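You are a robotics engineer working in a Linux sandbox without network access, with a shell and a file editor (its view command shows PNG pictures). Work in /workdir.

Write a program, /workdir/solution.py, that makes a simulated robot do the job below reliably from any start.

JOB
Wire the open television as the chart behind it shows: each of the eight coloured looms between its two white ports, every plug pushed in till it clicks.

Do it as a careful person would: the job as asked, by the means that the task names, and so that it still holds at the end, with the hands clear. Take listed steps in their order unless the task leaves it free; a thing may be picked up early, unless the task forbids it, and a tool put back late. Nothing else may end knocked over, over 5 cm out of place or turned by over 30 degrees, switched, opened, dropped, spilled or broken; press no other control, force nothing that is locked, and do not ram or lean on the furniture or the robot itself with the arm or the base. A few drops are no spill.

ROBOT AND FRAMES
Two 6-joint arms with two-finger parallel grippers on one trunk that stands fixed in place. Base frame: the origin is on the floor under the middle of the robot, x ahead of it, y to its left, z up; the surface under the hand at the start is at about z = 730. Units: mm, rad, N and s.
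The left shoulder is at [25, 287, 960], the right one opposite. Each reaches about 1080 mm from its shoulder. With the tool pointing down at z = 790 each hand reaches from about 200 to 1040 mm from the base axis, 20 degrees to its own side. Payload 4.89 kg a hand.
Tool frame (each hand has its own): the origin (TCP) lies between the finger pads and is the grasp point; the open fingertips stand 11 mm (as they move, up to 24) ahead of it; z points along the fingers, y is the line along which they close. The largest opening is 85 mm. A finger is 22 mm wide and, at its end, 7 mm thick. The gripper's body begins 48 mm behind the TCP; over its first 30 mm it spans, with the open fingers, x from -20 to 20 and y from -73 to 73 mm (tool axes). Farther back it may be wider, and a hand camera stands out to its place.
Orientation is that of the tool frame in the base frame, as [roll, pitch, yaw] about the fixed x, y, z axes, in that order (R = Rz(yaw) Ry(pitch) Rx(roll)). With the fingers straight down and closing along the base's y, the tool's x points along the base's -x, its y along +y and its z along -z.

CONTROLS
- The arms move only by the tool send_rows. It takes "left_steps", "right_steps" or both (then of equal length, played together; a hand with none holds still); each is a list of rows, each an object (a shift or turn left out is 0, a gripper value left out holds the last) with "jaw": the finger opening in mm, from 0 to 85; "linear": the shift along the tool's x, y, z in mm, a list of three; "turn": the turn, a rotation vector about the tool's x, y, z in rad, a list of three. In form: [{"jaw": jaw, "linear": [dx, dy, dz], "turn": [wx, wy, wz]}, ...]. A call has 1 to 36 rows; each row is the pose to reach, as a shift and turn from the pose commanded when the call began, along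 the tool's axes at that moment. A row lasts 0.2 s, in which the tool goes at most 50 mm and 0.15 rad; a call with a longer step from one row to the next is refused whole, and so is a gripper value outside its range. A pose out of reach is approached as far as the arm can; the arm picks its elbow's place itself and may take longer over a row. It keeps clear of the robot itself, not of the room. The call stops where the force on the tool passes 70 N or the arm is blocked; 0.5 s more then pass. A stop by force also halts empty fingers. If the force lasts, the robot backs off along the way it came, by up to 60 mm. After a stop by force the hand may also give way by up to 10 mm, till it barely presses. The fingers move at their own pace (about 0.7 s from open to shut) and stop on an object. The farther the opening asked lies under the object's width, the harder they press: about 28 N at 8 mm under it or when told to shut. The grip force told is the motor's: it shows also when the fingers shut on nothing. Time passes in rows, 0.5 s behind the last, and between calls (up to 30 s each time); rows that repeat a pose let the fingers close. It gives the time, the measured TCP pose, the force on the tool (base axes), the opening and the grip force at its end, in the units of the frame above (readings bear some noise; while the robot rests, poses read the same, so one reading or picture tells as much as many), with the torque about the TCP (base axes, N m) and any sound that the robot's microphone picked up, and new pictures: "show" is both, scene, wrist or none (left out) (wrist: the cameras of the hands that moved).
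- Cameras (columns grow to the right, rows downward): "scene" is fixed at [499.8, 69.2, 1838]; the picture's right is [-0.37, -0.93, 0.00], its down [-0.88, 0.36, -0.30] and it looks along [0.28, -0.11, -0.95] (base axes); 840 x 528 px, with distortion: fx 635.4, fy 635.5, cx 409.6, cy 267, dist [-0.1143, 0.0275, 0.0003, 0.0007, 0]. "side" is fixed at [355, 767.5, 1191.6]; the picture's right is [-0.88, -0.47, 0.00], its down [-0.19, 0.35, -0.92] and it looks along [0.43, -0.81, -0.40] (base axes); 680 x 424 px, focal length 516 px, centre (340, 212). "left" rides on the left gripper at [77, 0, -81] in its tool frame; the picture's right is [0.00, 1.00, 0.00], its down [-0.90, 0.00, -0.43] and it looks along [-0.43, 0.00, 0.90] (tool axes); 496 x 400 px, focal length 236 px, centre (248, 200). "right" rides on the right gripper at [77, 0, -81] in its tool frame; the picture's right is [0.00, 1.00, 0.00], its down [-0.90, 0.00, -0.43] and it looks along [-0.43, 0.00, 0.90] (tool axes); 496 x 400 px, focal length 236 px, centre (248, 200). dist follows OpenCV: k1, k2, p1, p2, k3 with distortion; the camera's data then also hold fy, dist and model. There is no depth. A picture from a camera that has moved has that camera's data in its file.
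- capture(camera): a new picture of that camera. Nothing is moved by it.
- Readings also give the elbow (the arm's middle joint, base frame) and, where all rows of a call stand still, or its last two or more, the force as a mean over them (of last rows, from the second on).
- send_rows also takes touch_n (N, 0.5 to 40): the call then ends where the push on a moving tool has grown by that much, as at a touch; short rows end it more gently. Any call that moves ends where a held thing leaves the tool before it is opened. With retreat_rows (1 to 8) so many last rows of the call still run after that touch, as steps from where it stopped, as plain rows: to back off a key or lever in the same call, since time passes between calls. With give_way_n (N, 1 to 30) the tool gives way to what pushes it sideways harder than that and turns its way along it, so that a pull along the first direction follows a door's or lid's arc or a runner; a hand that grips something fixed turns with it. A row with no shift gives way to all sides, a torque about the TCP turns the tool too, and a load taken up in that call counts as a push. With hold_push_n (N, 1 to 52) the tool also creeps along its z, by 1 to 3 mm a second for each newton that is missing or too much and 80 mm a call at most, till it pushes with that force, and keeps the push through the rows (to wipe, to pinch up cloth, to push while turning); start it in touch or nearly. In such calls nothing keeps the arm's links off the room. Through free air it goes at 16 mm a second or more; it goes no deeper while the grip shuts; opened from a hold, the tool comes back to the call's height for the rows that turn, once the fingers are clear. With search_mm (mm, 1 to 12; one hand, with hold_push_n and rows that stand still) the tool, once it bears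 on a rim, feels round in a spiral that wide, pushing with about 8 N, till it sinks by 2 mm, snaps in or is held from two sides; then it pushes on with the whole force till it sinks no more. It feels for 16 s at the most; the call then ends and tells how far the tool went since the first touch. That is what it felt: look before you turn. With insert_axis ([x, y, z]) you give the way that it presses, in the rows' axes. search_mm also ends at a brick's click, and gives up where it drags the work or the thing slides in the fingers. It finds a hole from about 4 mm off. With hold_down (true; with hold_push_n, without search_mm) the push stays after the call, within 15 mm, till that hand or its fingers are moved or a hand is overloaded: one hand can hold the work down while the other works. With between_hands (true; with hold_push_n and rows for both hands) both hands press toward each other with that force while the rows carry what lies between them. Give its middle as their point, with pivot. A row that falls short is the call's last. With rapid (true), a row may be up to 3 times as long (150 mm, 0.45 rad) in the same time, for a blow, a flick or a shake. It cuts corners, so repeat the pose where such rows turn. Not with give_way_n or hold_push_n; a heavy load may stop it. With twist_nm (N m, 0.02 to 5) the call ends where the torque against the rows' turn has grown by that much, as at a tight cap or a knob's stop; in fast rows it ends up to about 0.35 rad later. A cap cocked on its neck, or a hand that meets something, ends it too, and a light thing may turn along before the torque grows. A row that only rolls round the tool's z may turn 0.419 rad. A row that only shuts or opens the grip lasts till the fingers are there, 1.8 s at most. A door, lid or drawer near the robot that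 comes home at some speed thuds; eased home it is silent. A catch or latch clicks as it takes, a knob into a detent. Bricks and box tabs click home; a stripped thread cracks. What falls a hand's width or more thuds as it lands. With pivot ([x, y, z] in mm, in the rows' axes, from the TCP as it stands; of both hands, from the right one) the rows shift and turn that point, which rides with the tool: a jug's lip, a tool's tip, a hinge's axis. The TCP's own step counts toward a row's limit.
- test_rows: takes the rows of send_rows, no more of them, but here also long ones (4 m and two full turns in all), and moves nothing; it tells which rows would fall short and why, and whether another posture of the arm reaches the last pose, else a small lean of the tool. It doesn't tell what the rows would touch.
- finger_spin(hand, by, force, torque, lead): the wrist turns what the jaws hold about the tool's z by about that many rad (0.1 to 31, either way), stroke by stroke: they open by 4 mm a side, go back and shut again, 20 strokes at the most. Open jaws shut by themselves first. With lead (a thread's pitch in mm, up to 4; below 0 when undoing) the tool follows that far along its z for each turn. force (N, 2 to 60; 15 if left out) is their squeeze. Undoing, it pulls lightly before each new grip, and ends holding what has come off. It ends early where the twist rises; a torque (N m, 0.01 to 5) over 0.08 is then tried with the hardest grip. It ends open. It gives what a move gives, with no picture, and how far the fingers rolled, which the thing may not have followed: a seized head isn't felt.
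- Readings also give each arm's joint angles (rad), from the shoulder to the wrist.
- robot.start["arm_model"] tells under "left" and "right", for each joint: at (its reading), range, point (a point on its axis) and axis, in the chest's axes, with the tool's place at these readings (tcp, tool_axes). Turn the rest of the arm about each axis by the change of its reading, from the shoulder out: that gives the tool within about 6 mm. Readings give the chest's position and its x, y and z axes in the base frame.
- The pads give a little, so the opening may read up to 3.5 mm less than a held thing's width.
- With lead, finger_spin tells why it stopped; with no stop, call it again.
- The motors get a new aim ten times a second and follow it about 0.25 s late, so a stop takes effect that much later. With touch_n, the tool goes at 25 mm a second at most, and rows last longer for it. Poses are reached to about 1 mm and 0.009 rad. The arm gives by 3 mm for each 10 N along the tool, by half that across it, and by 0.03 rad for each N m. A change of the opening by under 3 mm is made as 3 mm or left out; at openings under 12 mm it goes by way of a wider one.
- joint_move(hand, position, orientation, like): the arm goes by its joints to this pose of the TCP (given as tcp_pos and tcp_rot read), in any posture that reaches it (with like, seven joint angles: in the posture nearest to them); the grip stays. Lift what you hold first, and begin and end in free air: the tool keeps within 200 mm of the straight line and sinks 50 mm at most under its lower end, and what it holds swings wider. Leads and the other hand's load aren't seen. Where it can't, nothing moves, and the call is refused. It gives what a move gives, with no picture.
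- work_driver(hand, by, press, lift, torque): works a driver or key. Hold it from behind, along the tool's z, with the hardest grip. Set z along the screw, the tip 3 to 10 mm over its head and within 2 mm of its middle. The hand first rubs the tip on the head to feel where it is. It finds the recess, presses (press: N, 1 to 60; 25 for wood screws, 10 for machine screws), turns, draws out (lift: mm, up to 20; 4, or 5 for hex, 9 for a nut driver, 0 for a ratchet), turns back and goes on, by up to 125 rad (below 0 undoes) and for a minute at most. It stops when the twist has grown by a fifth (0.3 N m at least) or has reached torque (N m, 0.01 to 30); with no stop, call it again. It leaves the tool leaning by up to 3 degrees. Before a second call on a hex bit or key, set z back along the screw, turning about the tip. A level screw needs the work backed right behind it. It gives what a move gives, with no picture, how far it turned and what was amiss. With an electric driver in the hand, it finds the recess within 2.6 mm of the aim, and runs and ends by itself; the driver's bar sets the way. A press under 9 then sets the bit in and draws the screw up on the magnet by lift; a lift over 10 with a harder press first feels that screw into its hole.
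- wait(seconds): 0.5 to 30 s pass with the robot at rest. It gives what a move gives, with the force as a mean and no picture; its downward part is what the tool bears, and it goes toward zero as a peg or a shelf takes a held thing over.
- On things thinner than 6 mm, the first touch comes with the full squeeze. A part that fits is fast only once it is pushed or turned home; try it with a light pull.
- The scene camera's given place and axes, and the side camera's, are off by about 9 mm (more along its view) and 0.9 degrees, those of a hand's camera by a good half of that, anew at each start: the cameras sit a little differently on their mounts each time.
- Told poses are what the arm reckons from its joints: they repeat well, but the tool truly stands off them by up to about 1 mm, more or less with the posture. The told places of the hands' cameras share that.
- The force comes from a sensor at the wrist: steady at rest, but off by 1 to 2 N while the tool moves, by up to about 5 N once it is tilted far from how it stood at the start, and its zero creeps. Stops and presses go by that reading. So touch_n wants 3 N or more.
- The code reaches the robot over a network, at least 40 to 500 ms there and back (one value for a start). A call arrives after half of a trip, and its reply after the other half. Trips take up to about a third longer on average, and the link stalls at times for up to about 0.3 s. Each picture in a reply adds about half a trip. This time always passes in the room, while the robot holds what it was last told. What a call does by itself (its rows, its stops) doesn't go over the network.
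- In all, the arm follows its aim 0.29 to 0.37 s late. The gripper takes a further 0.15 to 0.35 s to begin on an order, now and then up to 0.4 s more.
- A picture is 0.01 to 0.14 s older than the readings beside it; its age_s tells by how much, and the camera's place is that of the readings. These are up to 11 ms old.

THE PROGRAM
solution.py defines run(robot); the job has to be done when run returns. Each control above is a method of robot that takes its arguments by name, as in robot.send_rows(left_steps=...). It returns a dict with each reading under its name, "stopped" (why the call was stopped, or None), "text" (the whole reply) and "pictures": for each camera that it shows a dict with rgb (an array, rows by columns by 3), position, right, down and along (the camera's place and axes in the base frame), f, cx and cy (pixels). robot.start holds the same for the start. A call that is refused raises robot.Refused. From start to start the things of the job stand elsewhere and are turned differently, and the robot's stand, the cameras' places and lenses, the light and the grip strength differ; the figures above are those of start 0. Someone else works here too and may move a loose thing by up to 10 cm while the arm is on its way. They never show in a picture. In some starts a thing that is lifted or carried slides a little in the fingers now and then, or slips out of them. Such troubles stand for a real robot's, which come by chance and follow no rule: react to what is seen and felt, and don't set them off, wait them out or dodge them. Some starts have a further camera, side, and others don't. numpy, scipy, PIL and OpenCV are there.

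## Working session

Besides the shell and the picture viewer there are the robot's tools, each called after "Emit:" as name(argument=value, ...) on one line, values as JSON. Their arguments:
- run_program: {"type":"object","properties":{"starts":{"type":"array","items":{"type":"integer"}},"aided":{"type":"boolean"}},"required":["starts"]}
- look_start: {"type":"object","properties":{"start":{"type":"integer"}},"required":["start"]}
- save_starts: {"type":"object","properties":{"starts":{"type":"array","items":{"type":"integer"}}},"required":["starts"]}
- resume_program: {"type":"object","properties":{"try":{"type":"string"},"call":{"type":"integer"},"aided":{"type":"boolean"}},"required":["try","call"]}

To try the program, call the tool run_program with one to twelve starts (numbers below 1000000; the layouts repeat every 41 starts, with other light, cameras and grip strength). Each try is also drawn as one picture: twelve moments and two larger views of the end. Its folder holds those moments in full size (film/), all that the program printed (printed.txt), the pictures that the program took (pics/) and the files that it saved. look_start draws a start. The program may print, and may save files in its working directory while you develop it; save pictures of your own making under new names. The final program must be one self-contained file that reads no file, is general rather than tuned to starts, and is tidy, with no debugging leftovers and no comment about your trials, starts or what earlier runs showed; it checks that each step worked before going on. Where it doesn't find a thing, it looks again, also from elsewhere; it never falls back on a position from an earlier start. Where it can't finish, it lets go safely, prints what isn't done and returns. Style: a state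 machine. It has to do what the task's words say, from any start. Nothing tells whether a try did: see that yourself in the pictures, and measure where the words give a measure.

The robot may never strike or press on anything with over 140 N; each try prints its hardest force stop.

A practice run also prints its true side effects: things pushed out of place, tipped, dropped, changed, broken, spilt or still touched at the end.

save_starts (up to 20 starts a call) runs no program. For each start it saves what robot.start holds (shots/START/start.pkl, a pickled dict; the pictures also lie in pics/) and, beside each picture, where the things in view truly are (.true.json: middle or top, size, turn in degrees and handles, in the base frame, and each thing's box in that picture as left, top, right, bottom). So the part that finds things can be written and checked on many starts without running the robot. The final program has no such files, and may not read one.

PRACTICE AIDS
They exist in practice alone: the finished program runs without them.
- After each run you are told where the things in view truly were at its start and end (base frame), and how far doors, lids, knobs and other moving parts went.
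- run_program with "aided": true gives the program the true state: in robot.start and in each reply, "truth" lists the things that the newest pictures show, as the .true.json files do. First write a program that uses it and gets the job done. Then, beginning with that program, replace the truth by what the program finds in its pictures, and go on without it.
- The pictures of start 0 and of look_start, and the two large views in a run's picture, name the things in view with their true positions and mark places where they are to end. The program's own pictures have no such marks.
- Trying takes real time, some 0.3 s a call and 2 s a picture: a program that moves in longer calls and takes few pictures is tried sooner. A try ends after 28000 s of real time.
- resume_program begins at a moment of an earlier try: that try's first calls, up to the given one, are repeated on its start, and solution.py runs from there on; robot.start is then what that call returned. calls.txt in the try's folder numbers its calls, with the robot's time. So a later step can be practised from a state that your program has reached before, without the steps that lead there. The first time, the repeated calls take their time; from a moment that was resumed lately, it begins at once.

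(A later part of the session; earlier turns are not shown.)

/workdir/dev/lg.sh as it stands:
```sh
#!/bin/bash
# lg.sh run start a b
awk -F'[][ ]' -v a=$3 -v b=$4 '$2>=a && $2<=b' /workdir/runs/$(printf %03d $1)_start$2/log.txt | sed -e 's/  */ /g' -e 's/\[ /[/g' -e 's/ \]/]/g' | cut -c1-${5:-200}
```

View /workdir/runs/032_start197/film.png

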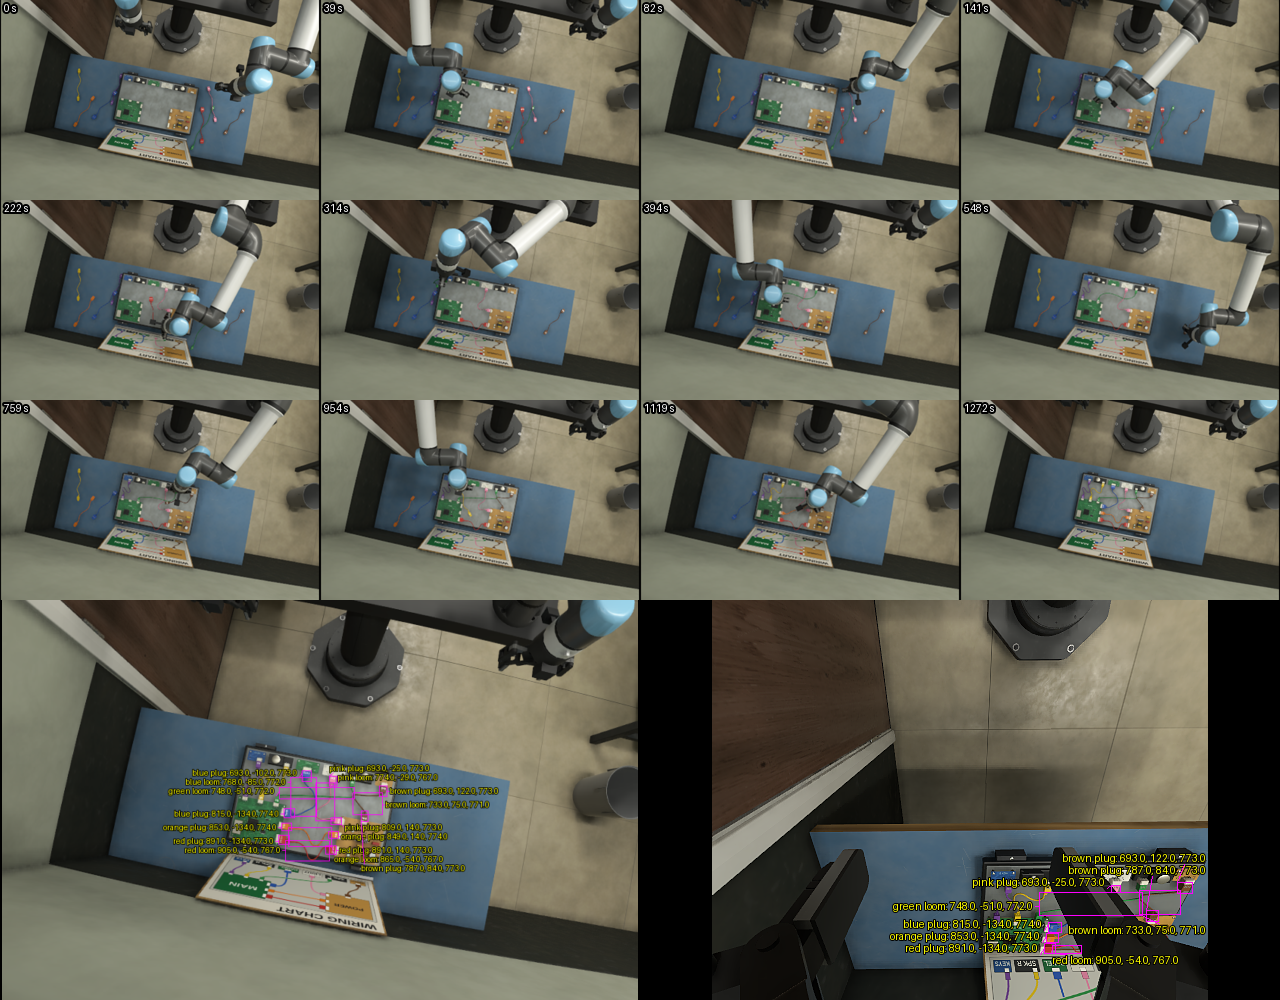

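```bash
cd /workdir/dev; ./lg.sh 32 197 235 395 190 | grep -v ' view ' | cut -c1-200 | head -190
```

```text
[235 537s] measured ('[86.4 434. 735.2][-29.5 1. 1.]', 1.62, 'TRUE d[0.9 -0.3 -0.2] yaw-29.0 tilt90')
[235 537s] plan brown l plug [86.4 434. 735.2][-29.5 1. 0.] tool[150. 1. -0.] jaw30 b0.70 gc0.0 -> SWITCH lay104 c2.1
[235 537s] GRASP 8 
[236 546s] l 2 [79.6 438.8 795.2] [150.4 0.9 0.2] F [0.3 -0.1 -0.1] jaw 30.0 
[237 548s] l 2 touch6 [78.8 438.1 765.2] [150.4 0.9 0.2] F [0.2 -0.3 0.4] jaw 30.0 
[238 550s] l 2 touch4 [79.5 438.5 755.1] [150.4 1.2 -0.2] F [-0.1 -0.4 0.2] jaw 30.0 
[239 552s] l 4 [79.5 438.5 755.1] [150.4 1.2 -0.2] F [0.2 -0.3 0.2] jaw 17.3 
[240 552s] held 0.5 [0.31 -0.02 -0. 0.19 0.53 -0.49] 0.64 TRUE d[0.4 -0.6 -0.2] yaw-30.0 tilt90
[240 552s] held 3 [1.12 -0. 1.39 -0.92 -3.69 -0.65] 0.24 TRUE d[3.1 -2.2 -1.6] yaw-30.0 tilt90
[240 552s] held 3 [0.4 0.04 0.24 1.21 1.2 -0.78] 0.62 TRUE d[0.3 -0.7 -0.4] yaw-30.0 tilt90
[240 552s] held 3 [-2.39 0.04 -0.04 0.47 11.39 -0.6] 0.4 TRUE d[-0.8 -0.1 -0.1] yaw-30.0 tilt90
[240 552s] CARRY 8 
[241 554s] l 9 [1.2 480.7 895.] [151. -0.5 0.2] F [0. -0.4 -0.3] jaw 17.3 
[242 562s] l 32 [-38.6 103.8 975.7] [-7.4 -0.3 0.3] F [-0.3 0.2 0.] jaw 17.3 
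[243 564s] l 11 [-33.7 48.3 975.8] [-75.8 -0.5 0.3] F [-0.2 0.1 -0.4] jaw 17.3 
[244 579s] l 33 touch9 [-70.5 186.5 807.] [0.3 -0.3 -0.] F [0.1 -0.5 0.3] jaw 16.8 
[244 579s] ALIGN 8 
[245 579s] held 0.5 [-0.1 0.01 0.11 0.05 0.65 -0.09] 0.65 TRUE d[-0.4 0.3 -0.3] yaw180.0 tilt91
[245 579s] held 3 [3.8 -0.09 6.1 0.68 -2.16 0.7] 0.17 TRUE d[-0.5 0.1 -6.3] yaw180.0 tilt91
[245 579s] held 3 [-0.16 0.03 0.24 0.56 2. -0.16] 0.66 TRUE d[-0.4 0.3 -0.4] yaw180.0 tilt91
[245 579s] held 3 [-3.23 -0.03 -0.78 0.33 11.75 0.13] 0.31 TRUE d[0.5 0.2 0.6] yaw180.0 tilt91
[245 579s] register [0.04 0.07 0.16 0.01 -0.03 0.] 30 0.87
[246 581s] l 2 touch6 [-71. 187. 793.1] [0.8 -1. 0.4] F [0.1 0. 0.3] jaw 16.8 
[247 582s] l 2 [-74.3 187.5 793.2] [0.3 -1. 0.3] F [1.2 0. -0.9] jaw 16.8 
[247 582s] INSERT 8 
[248 588s] l 27 touch22 [-82.2 187.3 793.1] [0.7 -0.3 0.] F [3.9 0.4 -1.] jaw 16.8 snap the force on the tool changed by as much as was as
[248 588s] RELEASE 9 
[249 589s] l 4 [-83.3 187. 793.5] [0.6 -1.1 -0.1] F [0.3 0. 0.4] jaw 22.8 
[250 591s] l 3 [-83.4 187. 838.8] [0.6 -1.1 -0.1] F [-0. 0.2 -0.1] jaw 22.8 
[250 591s] SURVEY 9 ['pan', 'left']
[256 599s] plugs yellow[62. -462.]1.9 yellow[-103. -495.]1.8 orange[41. -376.]1.7 blue[150. -344.]1.9 brown[-35. 33.]1.2
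[256 599s] PLAN 9 
[256 599s] plan brown l plug [-34.7 33.1 765.][-104.4 -0. 0.] tool[-104. 0. 0.] jaw30 b0.47 gc0.5 -> POWER lay-104 c0.5
[256 599s] INSPECT 9 
[260 604s] measured ('[-32.3 41.8 769.4][-84.2 -1.4 -7.7]', 1.55, 'TRUE d[-0.5 -1.1 -0.4] yaw-85.0 tilt90')
[260 604s] plan brown l plug [-32.3 41.8 769.4][-84.2 -1.4 0.] tool[-84. 1. -6.] jaw30 b0.54 gc0.7 -> POWER lay-84 c0.7
[260 604s] GRASP 9 
[261 612s] l 4 [-27.5 51.6 829.3] [-84.2 1.4 -5.6] F [0.2 -0.2 0.1] jaw 30.0 
[262 614s] l 2 touch6 [-29.7 51.3 801.5] [-84.3 1.4 -5.6] F [0.3 -0.2 0.3] jaw 30.0 
[263 616s] l 2 touch4 [-31.2 51.1 790.4] [-84.3 1.4 -5.6] F [0.1 -0.4 0.2] jaw 30.0 
[264 618s] l 4 [-31.4 51.3 790.4] [-84.3 1.4 -6.1] F [-0.1 -0.2 0.7] jaw 17.3 
[265 618s] held 0.5 [-0.55 0.41 -0.33 0.01 -0.35 0.65] 0.11 TRUE d[-0.3 -0.7 -3.] yaw-84.0 tilt91
[265 618s] held 3 [3.39 0.92 -2.87 0.72 0.13 -0.24] 0.65 TRUE d[-0.5 -0.7 -0.4] yaw-84.0 tilt91
[265 618s] held 3 [3.79 0.49 -1.94 -1.7 -14.94 -0.3] 0.29 TRUE d[-0.6 3.7 -1.5] yaw-84.0 tilt91
[265 618s] held 3 [0.73 0.53 -3.04 -1.42 1.94 -0.58] 0.34 TRUE d[-0.6 4.7 -0.5] yaw-84.0 tilt91
[265 618s] CARRY 9 
[266 622s] l 22 touch9 [-29.7 77.8 817.7] [-56. 0.7 -0.6] F [1.2 -5.2 -0.7] jaw 16.8 the force on the tool changed by as much as was as
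[266 622s] !! 266:CARRY>PUT_DOWN(brown)
[266 622s] PUT_DOWN 9 
[267 624s] l 6 touch15 [-32. 75.5 827.2] [-21.3 -0.3 -0.4] F [0.6 -2.2 -0.2] jaw 16.8 
[268 627s] l 2 touch8 [-32. 74.3 790.3] [-21.8 -0.1 -0.8] F [0.2 -0.4 0.7] jaw 16.8 
[268 627s] RELEASE 9 
[269 629s] l 4 [-32. 74.3 790.4] [-21.8 -0.1 -0.8] F [0.2 -0.3 0.4] jaw 22.3 
[270 630s] l 2 [-32.1 74.4 834.9] [-21.8 0.1 -0.8] F [0.1 0. 0.] jaw 22.3 
[270 630s] SURVEY 9 ['pan', 'pan']
[272 632s] plugs yellow[62. -462.]1.9 yellow[-103. -495.]1.8 orange[41. -376.]1.7 blue[150. -344.]1.9 brown[-14. 56.]1.0
[272 632s] PLAN 9 
[272 632s] plan brown l plug [-13.5 56.5 765.][-59.2 -0. 0.] tool[-59. 0. 0.] jaw30 b0.47 gc0.5 -> POWER lay-59 c0.5
[272 632s] INSPECT 9 
[276 637s] measured ('[-13.6 56.7 765.3][-58.4 -0.1 -2.3]', 1.44, 'TRUE d[-0.1 -1. -0.3] yaw-58.0 tilt90')
[276 637s] plan brown l plug [-13.6 56.7 765.3][-58.4 -0.1 0.] tool[-58. 0. 0.] jaw30 b0.47 gc0.5 -> POWER lay-58 c0.5
[276 637s] GRASP 9 
[277 645s] l 2 [-18.1 64.5 828.4] [-58.4 -0. 0.2] F [0. -0.1 0.3] jaw 30.5 
[278 648s] l 3 touch6 [-18. 63.9 798.] [-58.4 0.2 -0.5] F [0.1 -0.2 0.5] jaw 30.5 
[279 649s] l 2 touch4 [-18.8 63.7 788.2] [-58.4 -0. 0.1] F [0.1 -0.2 0.3] jaw 30.5 
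[280 651s] l 4 [-18.7 63.7 788.1] [-58.4 -0. 0.1] F [0.1 -0.4 0.3] jaw 16.8 
[281 651s] held 0.5 [-0.2 0.14 -0.07 0.04 -0. 0.32] 0.31 TRUE d[0.4 -0.9 -0.3] yaw-58.0 tilt90
[281 651s] held 3 [-0.23 -0.06 2.2 -0.3 -11.86 0.33] 0.19 TRUE d[2.7 -4.2 -2.5] yaw-58.0 tilt90
[281 651s] held 3 [-0.84 0.12 0.63 0.27 0.54 0.35] 0.32 TRUE d[0.8 -1.4 -1.] yaw-58.0 tilt90
[281 651s] held 3 [0.84 -0.11 0.08 -0.47 3.5 0.14] 0.21 TRUE d[-2. 3.5 -0.4] yaw-58.0 tilt90
[281 651s] CARRY 9 
[282 654s] l 21 touch9 [-19.3 70.7 815.1] [-52.6 0.3 -0.3] F [-2.1 -0.5 -1.3] jaw 16.8 the force on the tool changed by as much as was as
[282 654s] !! 282:CARRY>PUT_DOWN(brown)
[282 654s] PUT_DOWN 9 
[283 657s] l 3 touch15 [-29.8 83. 825.] [-52.9 0.5 -0.4] F [-2.9 -4.9 -3.9] jaw 16.8 the force on the tool changed by as much as was as
[284 658s] l 2 touch8 [-30.1 86.4 820.4] [-52.7 0.2 -0.4] F [-4. -3.4 -3.8] jaw 16.8 the force on the tool changed by as much as was as
[284 658s] RELEASE 9 
[285 661s] l 4 [-30.7 85.3 820.1] [-52.8 0.2 -0.4] F [0.3 0.1 0.] jaw 22.8 
[286 662s] l 2 [-28.8 88.5 867.8] [-52.8 -0. 0.2] F [-0.4 -0. -0.1] jaw 22.8 
[286 662s] SURVEY 9 ['pan', 'pan']
[288 664s] plugs yellow[62. -462.]1.9 yellow[-103. -495.]1.8 orange[41. -376.]1.7 blue[150. -344.]1.9 brown[-13. 59.]1.2
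[288 664s] PLAN 9 
[288 664s] plan brown r plug [-13.4 58.6 765.][-60.7 0. -0.] tool[119. 0. 0.] jaw30 b0.47 gc1.7 -> POWER lay-61 c1.7
[288 664s] INSPECT 9 
[293 676s] measured ('[-13.2 58.6 765.6][-60.4 -1.7 -0.]', 1.59, 'TRUE d[0.1 0.2 -0.6] yaw-60.0 tilt90')
[293 676s] plan brown r plug [-13.2 58.6 765.6][-60.4 -1.7 0.] tool[120. -2. 0.] jaw30 b0.47 gc1.7 -> POWER lay-60 c1.7
[293 676s] GRASP 9 
[294 684s] r 2 [-17.9 67.2 828.8] [119.6 -1.7 -0.1] F [-0.4 -0.9 0.4] jaw 30.5 
[295 686s] r 3 touch6 [-17.8 67.1 798.] [119.6 -1.7 -0.1] F [-0.5 -0.9 0.2] jaw 30.5 
[296 687s] r 2 touch4 [-17.8 66.3 788.7] [119.6 -1.5 0.3] F [-0.5 -0.1 0.4] jaw 30.5 
[297 689s] r 4 [-17.9 66.3 788.7] [119.6 -1.5 0.3] F [-0.5 -0.1 0.5] jaw 16.8 
[298 689s] held 0.5 [-0.44 0.02 -0.23 -0.25 0.86 -0.09] 0.72 TRUE d[-0.4 -0. -0.3] yaw-60.0 tilt90
[298 689s] held 3 [-0.94 0.12 -2.31 1.84 -9.37 0.18] 0.34 TRUE d[1.8 -3.9 1.9] yaw-60.0 tilt90
[298 689s] held 3 [-1.19 -0.03 -1.23 -1.18 2.22 0.19] 0.76 TRUE d[0.1 -0.6 0.7] yaw-60.0 tilt90
[298 689s] held 3 [-4.42 -0.03 -1.84 -0.37 13.88 0.39] 0.43 TRUE d[-0.3 0.1 1.3] yaw-60.0 tilt90
[298 689s] CARRY 9 
[299 692s] r 21 touch9 [-20.4 65.9 811.9] [120.6 -1. -0.2] F [-2.6 -3.3 -3.4] jaw 16.8 the force on the tool changed by as much as was as
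[299 692s] !! 299:CARRY>PUT_DOWN(brown)
[299 692s] PUT_DOWN 9 
[300 696s] r 2 touch15 [-25.9 70.1 817.1] [120.4 -1.1 0.1] F [-1.5 -4.7 -3.6] jaw 16.8 the force on the tool changed by as much as was as
[301 698s] r 2 touch8 [-32.1 88.7 791.8] [120.5 -0.7 -0.1] F [0.3 -1.1 0.6] jaw 16.8 
[301 698s] RELEASE 9 
[302 700s] r 4 [-32.2 88.6 791.8] [120.5 -0.7 -0.1] F [-0.6 -0.8 0.7] jaw 23.3 
[303 701s] r 2 [-35.9 87.1 827.9] [120.6 -0.7 0.4] F [-7.7 -4.8 -14.3] jaw 24.0 
[303 701s] SURVEY 9 ['pan', 'pan']
[304 705s] r 17 [3. 1.2 898.5] [0.1 0.7 0.3] F [0. -0.6 0.5] jaw 85.2 pop 
[305 705s] plugs yellow[62. -462.]1.9 yellow[-103. -495.]1.8 orange[41. -376.]1.7 blue[150. -344.]1.9 brown[-17. 60.]1.7
[305 705s] PLAN 9 
[305 705s] VERIFY 9 
[317 718s] out green SPK L inf
[317 718s] out green MAIN 0.31
[317 718s] out purple KEYS 0.13
[317 718s] out purple MAIN 0.32
[317 718s] out brown SWITCH 0.31
[317 718s] out pink LIGHT 0.07
[317 718s] out pink POWER 0.2
[317 718s] out red POWER 0.36
[317 718s] out red MAIN -0.29
[317 718s] !! 317:VERIFY>SURVEY(brown)
[317 718s] SURVEY 8 ['pan']
[319 721s] plugs yellow[62. -462.]1.9 yellow[-103. -495.]1.8 orange[41. -376.]1.7 blue[150. -344.]1.9 brown[-17. 60.]1.7 green[-52. 94.]1.4
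[319 721s] PLAN 8 
[319 721s] plan green l plug [-52.1 94.3 765.][175. 0. 0.] tool[-185. -0. 0.] jaw26 b0.47 gc0.5 -> SPK L lay175 c0.5
[319 721s] INSPECT 8 
[325 734s] measured ('[-52.1 93.3 766.4][177.5 -6.5 9.]', 1.72, '')
[325 734s] plan green l plug [-52.1 93.3 766.4][177.5 -6.5 0.] tool[-182. -3. 0.] jaw26 b0.39 gc1.7 -> SPK L lay178 c2.0
[325 734s] GRASP 8 
[326 737s] l 2 [-44. 92.6 828.9] [-182.5 -3.1 -0.1] F [-0.1 -0.2 0.1] jaw 25.2 
[327 739s] l 2 touch6 [-43.3 92.7 799.6] [-182.5 -3.1 -0.1] F [-0.1 0.1 0.2] jaw 25.2 
[328 740s] l 2 touch4 [-43.4 93.1 788.8] [-182.5 -3.2 0.2] F [0.3 -0.3 0.1] jaw 25.2 
[329 743s] l 4 [-43.4 93.1 788.8] [-182.5 -3.2 0.2] F [0.4 -0.4 0.4] jaw 12.7 
[330 743s] held 0.5 [-0.29 0.03 -0.35 -0. 1.87 0.08] 0.62 
[330 743s] held 3 [1.74 0.09 0.09 0.19 -13.81 0.4] 0.38 
[330 743s] held 3 [-0.03 0.02 -0.78 -0.04 4.56 -0.02] 0.72 
[330 743s] held 3 [1.11 0.03 -0.58 -0.06 1.5 -0.06] 0.37 
[330 743s] CARRY 8 
[331 747s] l 6 touch9 [-73.1 95.9 810.5] [-180. -8.2 0.1] F [0.1 -0.6 0.4] jaw 12.7 
[331 747s] ALIGN 8 
[332 747s] held 0.5 [0.14 -0.02 -0.17 -0.02 1.54 0.05] 0.66 
[332 747s] held 3 [1.81 0.06 0.6 0.31 -16.76 0.32] 0.44 
[332 747s] held 3 [0.5 -0.03 -0.68 -0.22 2.49 0.02] 0.67 
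[332 747s] held 3 [1.51 0.04 -0.24 0.57 -0.22 -0.13] 0.42 
[332 747s] register [-0.38 0.02 0.03 -0.05 0.06 0.01] 78 0.99
[333 748s] l 2 touch6 [-72.7 95.9 797.1] [-180. -6.2 0.] F [0. 0. 0.6] jaw 12.7 
[334 750s] l 2 [-75.8 96.6 796.5] [-180. -6.2 -0.1] F [0.4 0.1 0.9] jaw 12.7 
[334 750s] INSERT 8 
[335 755s] l 27 touch22 [-84.3 96.3 796.9] [-180.2 -7.2 -0.1] F [4.5 0.8 -0.8] jaw 12.7 snap the force on the tool changed by as much as was as
[335 755s] RELEASE 9 
[336 758s] l 4 [-84.3 96.3 796.9] [-180.2 -7.2 -0.1] F [0.3 -0.1 0.1] jaw 18.7 
[337 759s] l 3 [-84. 96.3 841.5] [-180.2 -6.2 0.1] F [0.1 -0.4 0.1] jaw 18.7 
[337 759s] SURVEY 9 ['pan', 'pan']
[340 766s] plugs yellow[62. -462.]1.9 yellow[-103. -495.]1.8 orange[41. -376.]1.7 blue[150. -344.]1.9
[340 766s] PLAN 9 
[340 766s] !! 340:PLAN>SURVEY(green)
[340 766s] SURVEY 9 ['pan, closer']
[348 782s] plugs yellow[62. -462.]1.9 yellow[-103. -495.]1.8 orange[41. -376.]1.7 blue[150. -344.]1.9 blue[-15. -253.]1.5 brown[-17. 60.]1.7
[348 782s] PLAN 9 
[348 782s] plan brown l plug [-17.3 59.6 765.][-66.3 0. 0.] tool[-66. -0. 0.] jaw30 b0.47 gc2.9 -> POWER lay-66 c2.9
[348 782s] INSPECT 9 
[354 796s] measured ('[-16.4 59.7 764.8][-66.3 -0.4 -2.5]', 1.36, 'TRUE d[-0.3 -1. 0.2] yaw-66.0 tilt90')
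[354 796s] plan brown l plug [-16.4 59.7 764.8][-66.3 -0.4 -0.] tool[-66. 0. -0.] jaw30 b0.39 gc3.2 -> POWER lay-66 c3.2
[354 796s] GRASP 9 
[355 804s] l 2 [-20.2 68. 828.3] [-66. 0.3 -0.1] F [0.1 -0.2 -0.4] jaw 30.0 
[356 807s] l 3 touch6 [-19.8 67.2 798.6] [-66.5 0.3 -0.1] F [0.1 -0.2 0.7] jaw 30.0 
[357 808s] l 2 touch4 [-19.8 68. 787.8] [-66.1 0.7 0.1] F [-0.4 -0.3 0.7] jaw 30.0 
[358 810s] l 4 [-19.8 68. 787.7] [-66.2 0.7 0.1] F [-0.3 -0.7 0.5] jaw 16.8 
[359 810s] held 0.5 [0.04 0.03 0.02 0.23 -0.21 0.68] 0.39 TRUE d[-0.6 -0.1 0.2] yaw-66.0 tilt90
[359 810s] held 3 [1.4 -0.12 0.98 0.18 -10.49 0.86] 0.22 TRUE d[0.6 -2.5 -0.8] yaw-66.0 tilt90
[359 810s] held 3 [1.41 0.16 -1.48 1.7 -1.15 0.8] 0.42 TRUE d[-1.3 1.1 1.7] yaw-66.0 tilt90
[359 810s] held 3 [0.8 -0.03 0.44 -0.64 4.15 0.13] 0.19 TRUE d[-2.4 4.3 -0.3] yaw-66.0 tilt90
[359 810s] CARRY 9 
[360 813s] l 23 touch9 [-22.6 69.3 812.2] [-63.8 0.1 -0.5] F [-2. -3.6 -3.2] jaw 16.8 the force on the tool changed by as much as was as
[360 813s] !! 360:CARRY>PUT_DOWN(brown)
[360 813s] PUT_DOWN 9 
[361 816s] l 2 touch15 [-47.4 70.3 823.6] [-63.9 0.1 -0.4] F [0.5 -0.3 -0.2] jaw 16.8 
[362 818s] l 2 touch8 [-47. 70.1 789.1] [-63.9 0.2 0.1] F [1. -0.5 0.3] jaw 16.8 
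[362 818s] RELEASE 9 
[363 820s] l 4 [-47. 70.1 789.2] [-63.4 0.2 0.1] F [0.2 0. 0.4] jaw 22.8 
[364 821s] l 2 [-47.8 69.9 834.5] [-63.4 0.2 0.1] F [-0.1 0.3 -0.4] jaw 22.8 
[364 821s] SURVEY 9 ['pan', 'pan']
[366 824s] plugs yellow[62. -462.]1.9 yellow[-103. -495.]1.8 orange[41. -376.]1.7 blue[150. -344.]1.9 blue[-15. -253.]1.5 brown[-40. 56.]1.4
[366 824s] PLAN 9 
[366 824s] plan brown l plug [-39.9 56.4 765.][-75. -0. 0.] tool[-75. 0. 0.] jaw30 b0.47 gc0.5 -> POWER lay-75 c0.5
[366 824s] INSPECT 9 
[370 829s] measured ('[-39.8 56.2 765.1][-75.1 -0.4 1.3]', 1.61, 'TRUE d[0.1 -0.5 -0.1] yaw-75.0 tilt90')
[370 829s] plan brown l plug [-39.8 56.2 765.1][-75.1 -0.4 0.] tool[-75. 0. 0.] jaw30 b0.47 gc0.5 -> POWER lay-75 c0.5
[370 829s] GRASP 9 
[371 833s] l 2 [-42.1 65.1 828.] [-75.2 0.6 0.1] F [0.2 0.4 -0.1] jaw 30.0 
[372 835s] l 2 touch6 [-42.2 65.2 798.] [-74.7 0.6 0.1] F [-0.3 -0. 0.9] jaw 30.5 
[373 836s] l 2 touch4 [-41.9 64.1 788.] [-75.2 0.1 -0.4] F [0.1 -0.1 0.6] jaw 30.0 
```

```bash
cd /workdir/dev; cat vs.py; ls /workdir/runs/032_start197/ | grep VERIFY
```

```text
# vs.py run start n1 n2 ... : contact sheet of views (flipped upright)
import sys,glob,pickle
sys.path.insert(0,'/workdir/dev')
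from u import *
run,st=int(sys.argv[1]),sys.argv[2]; ims=[]
for a in sys.argv[3:]:
    if ':' in a: st,a=a.split(':')
    f=glob.glob(f'/workdir/runs/{run:03d}_start{st}/v{int(a):03d}*.pkl')[0]; p=pickle.load(open(f,'rb'))
    ims.append(label(flip(np.uint8((p['rgb']/255)**.75*255)),st+' '+f.split('/')[-1][:-4]))
save('vs',grid(ims,3 if len(ims)>4 else 2))
s0305_VERIFY.pk
s0543_VERIFY.pk
v087_VERIFY.pkl
v088_VERIFY.pkl
v089_VERIFY.pkl
v090_VERIFY.pkl
v091_VERIFY.pkl
v092_VERIFY.pkl
v152_VERIFY.pkl
v153_VERIFY.pkl
v154_VERIFY.pkl
v155_VERIFY.pkl
v156_VERIFY.pkl
v157_VERIFY.pkl
```

```bash
cd /workdir/dev; ls /workdir/runs/032_start197/ | grep '^v0[5-9]' | tr '\n' ' '; ./lg.sh 32 197 250 305 100 | grep ' view '; python vs.py 32 197 157 156 155 154 153 152
```

```text
v050_GRASP.pkl v051_ALIGN.pkl v052_SURVEY.pkl v053_INSPECT.pkl v054_INSPECT.pkl v055_GRASP.pkl v056_ALIGN.pkl v057_SURVEY.pkl v058_SURVEY.pkl v059_SURVEY.pkl v060_INSPECT.pkl v061_INSPECT.pkl v062_SURVEY.pkl v063_INSPECT.pkl v064_INSPECT.pkl v065_GRASP.pkl v066_ALIGN.pkl v067_SURVEY.pkl v068_INSPECT.pkl v069_INSPECT.pkl v070_GRASP.pkl v071_ALIGN.pkl v072_SURVEY.pkl v073_SURVEY.pkl v074_SURVEY.pkl v075_INSPECT.pkl v076_INSPECT.pkl v077_GRASP.pkl v078_SURVEY.pkl v079_INSPECT.pkl v080_INSPECT.pkl v081_GRASP.pkl v082_SURVEY.pkl v083_INSPECT.pkl v084_INSPECT.pkl v085_GRASP.pkl v086_SURVEY.pkl v087_VERIFY.pkl v088_VERIFY.pkl v089_VERIFY.pkl v090_VERIFY.pkl v091_VERIFY.pkl v092_VERIFY.pkl v093_SURVEY.pkl v094_INSPECT.pkl v095_INSPECT.pkl v096_GRASP.pkl v097_ALIGN.pkl v098_SURVEY.pkl v099_SURVEY.pkl [252 593s] view 72 l [1. -0. 889.]
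[254 597s] view 73 l [20. 410. 879.]
[256 599s] view 74 l [20. 290. 879.]
[258 603s] view 75 l [-55. -35. 835.]
[260 604s] view 76 l [-32. 54. 826.]
[265 618s] view 77 l [-31. 51. 790.]
[272 632s] view 78 l [-0. 0. 891.]
[274 635s] view 79 l [21. -7. 836.]
[276 637s] view 80 l [-28. 74. 825.]
[281 651s] view 81 l [-19. 64. 788.]
[288 664s] view 82 l [-0. -0. 890.]
[291 674s] view 83 r [-47. 120. 835.]
[293 676s] view 84 r [-2. 38. 825.]
[298 689s] view 85 r [-18. 66. 789.]
[305 705s] view 86 r [3. 1. 898.]
```

View /workdir/v/vs.png

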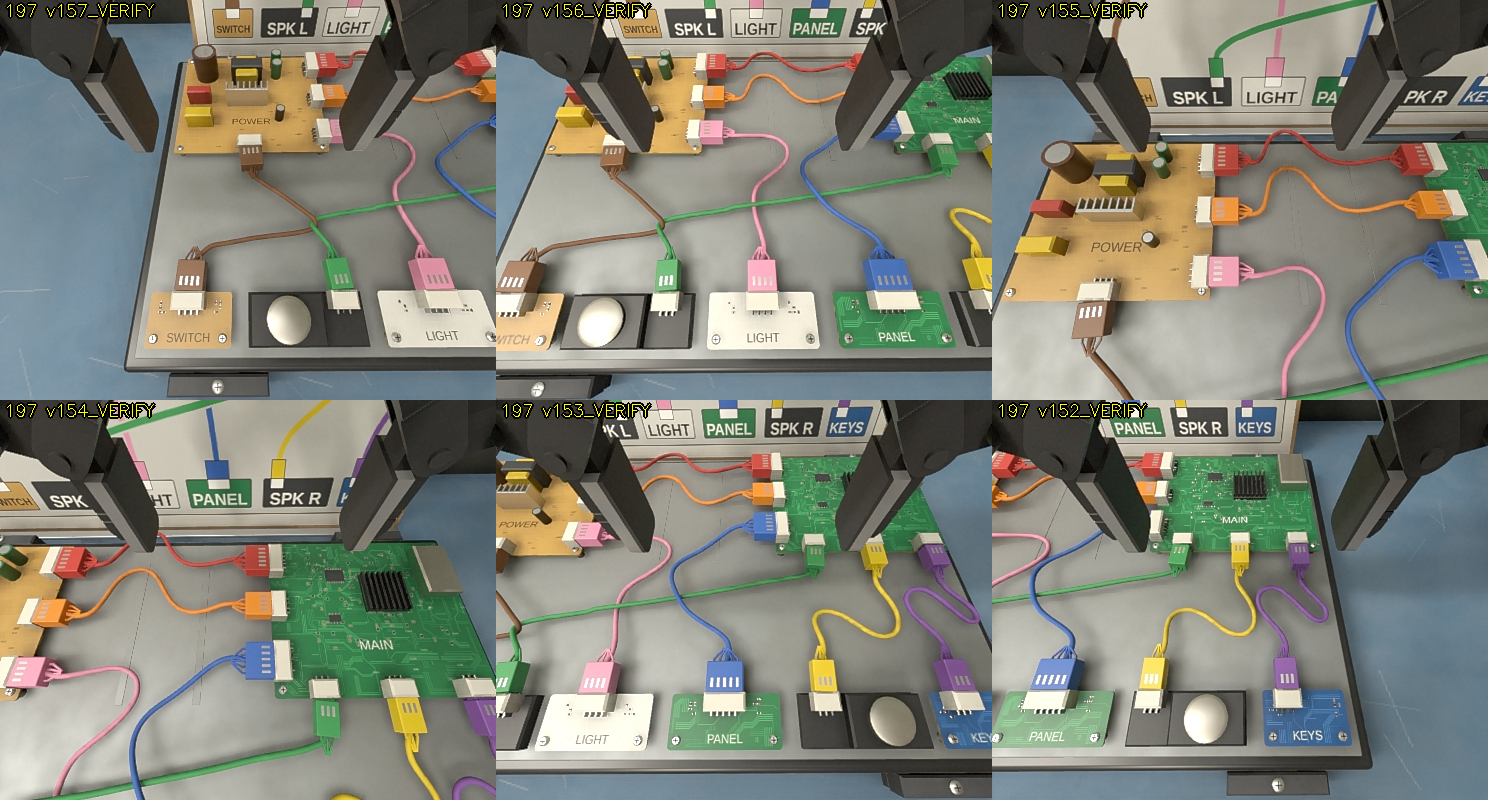

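```bash
cd /workdir/dev; python vs.py 32 197 67 71 72 75 76 77
```

```text
(no output)
```

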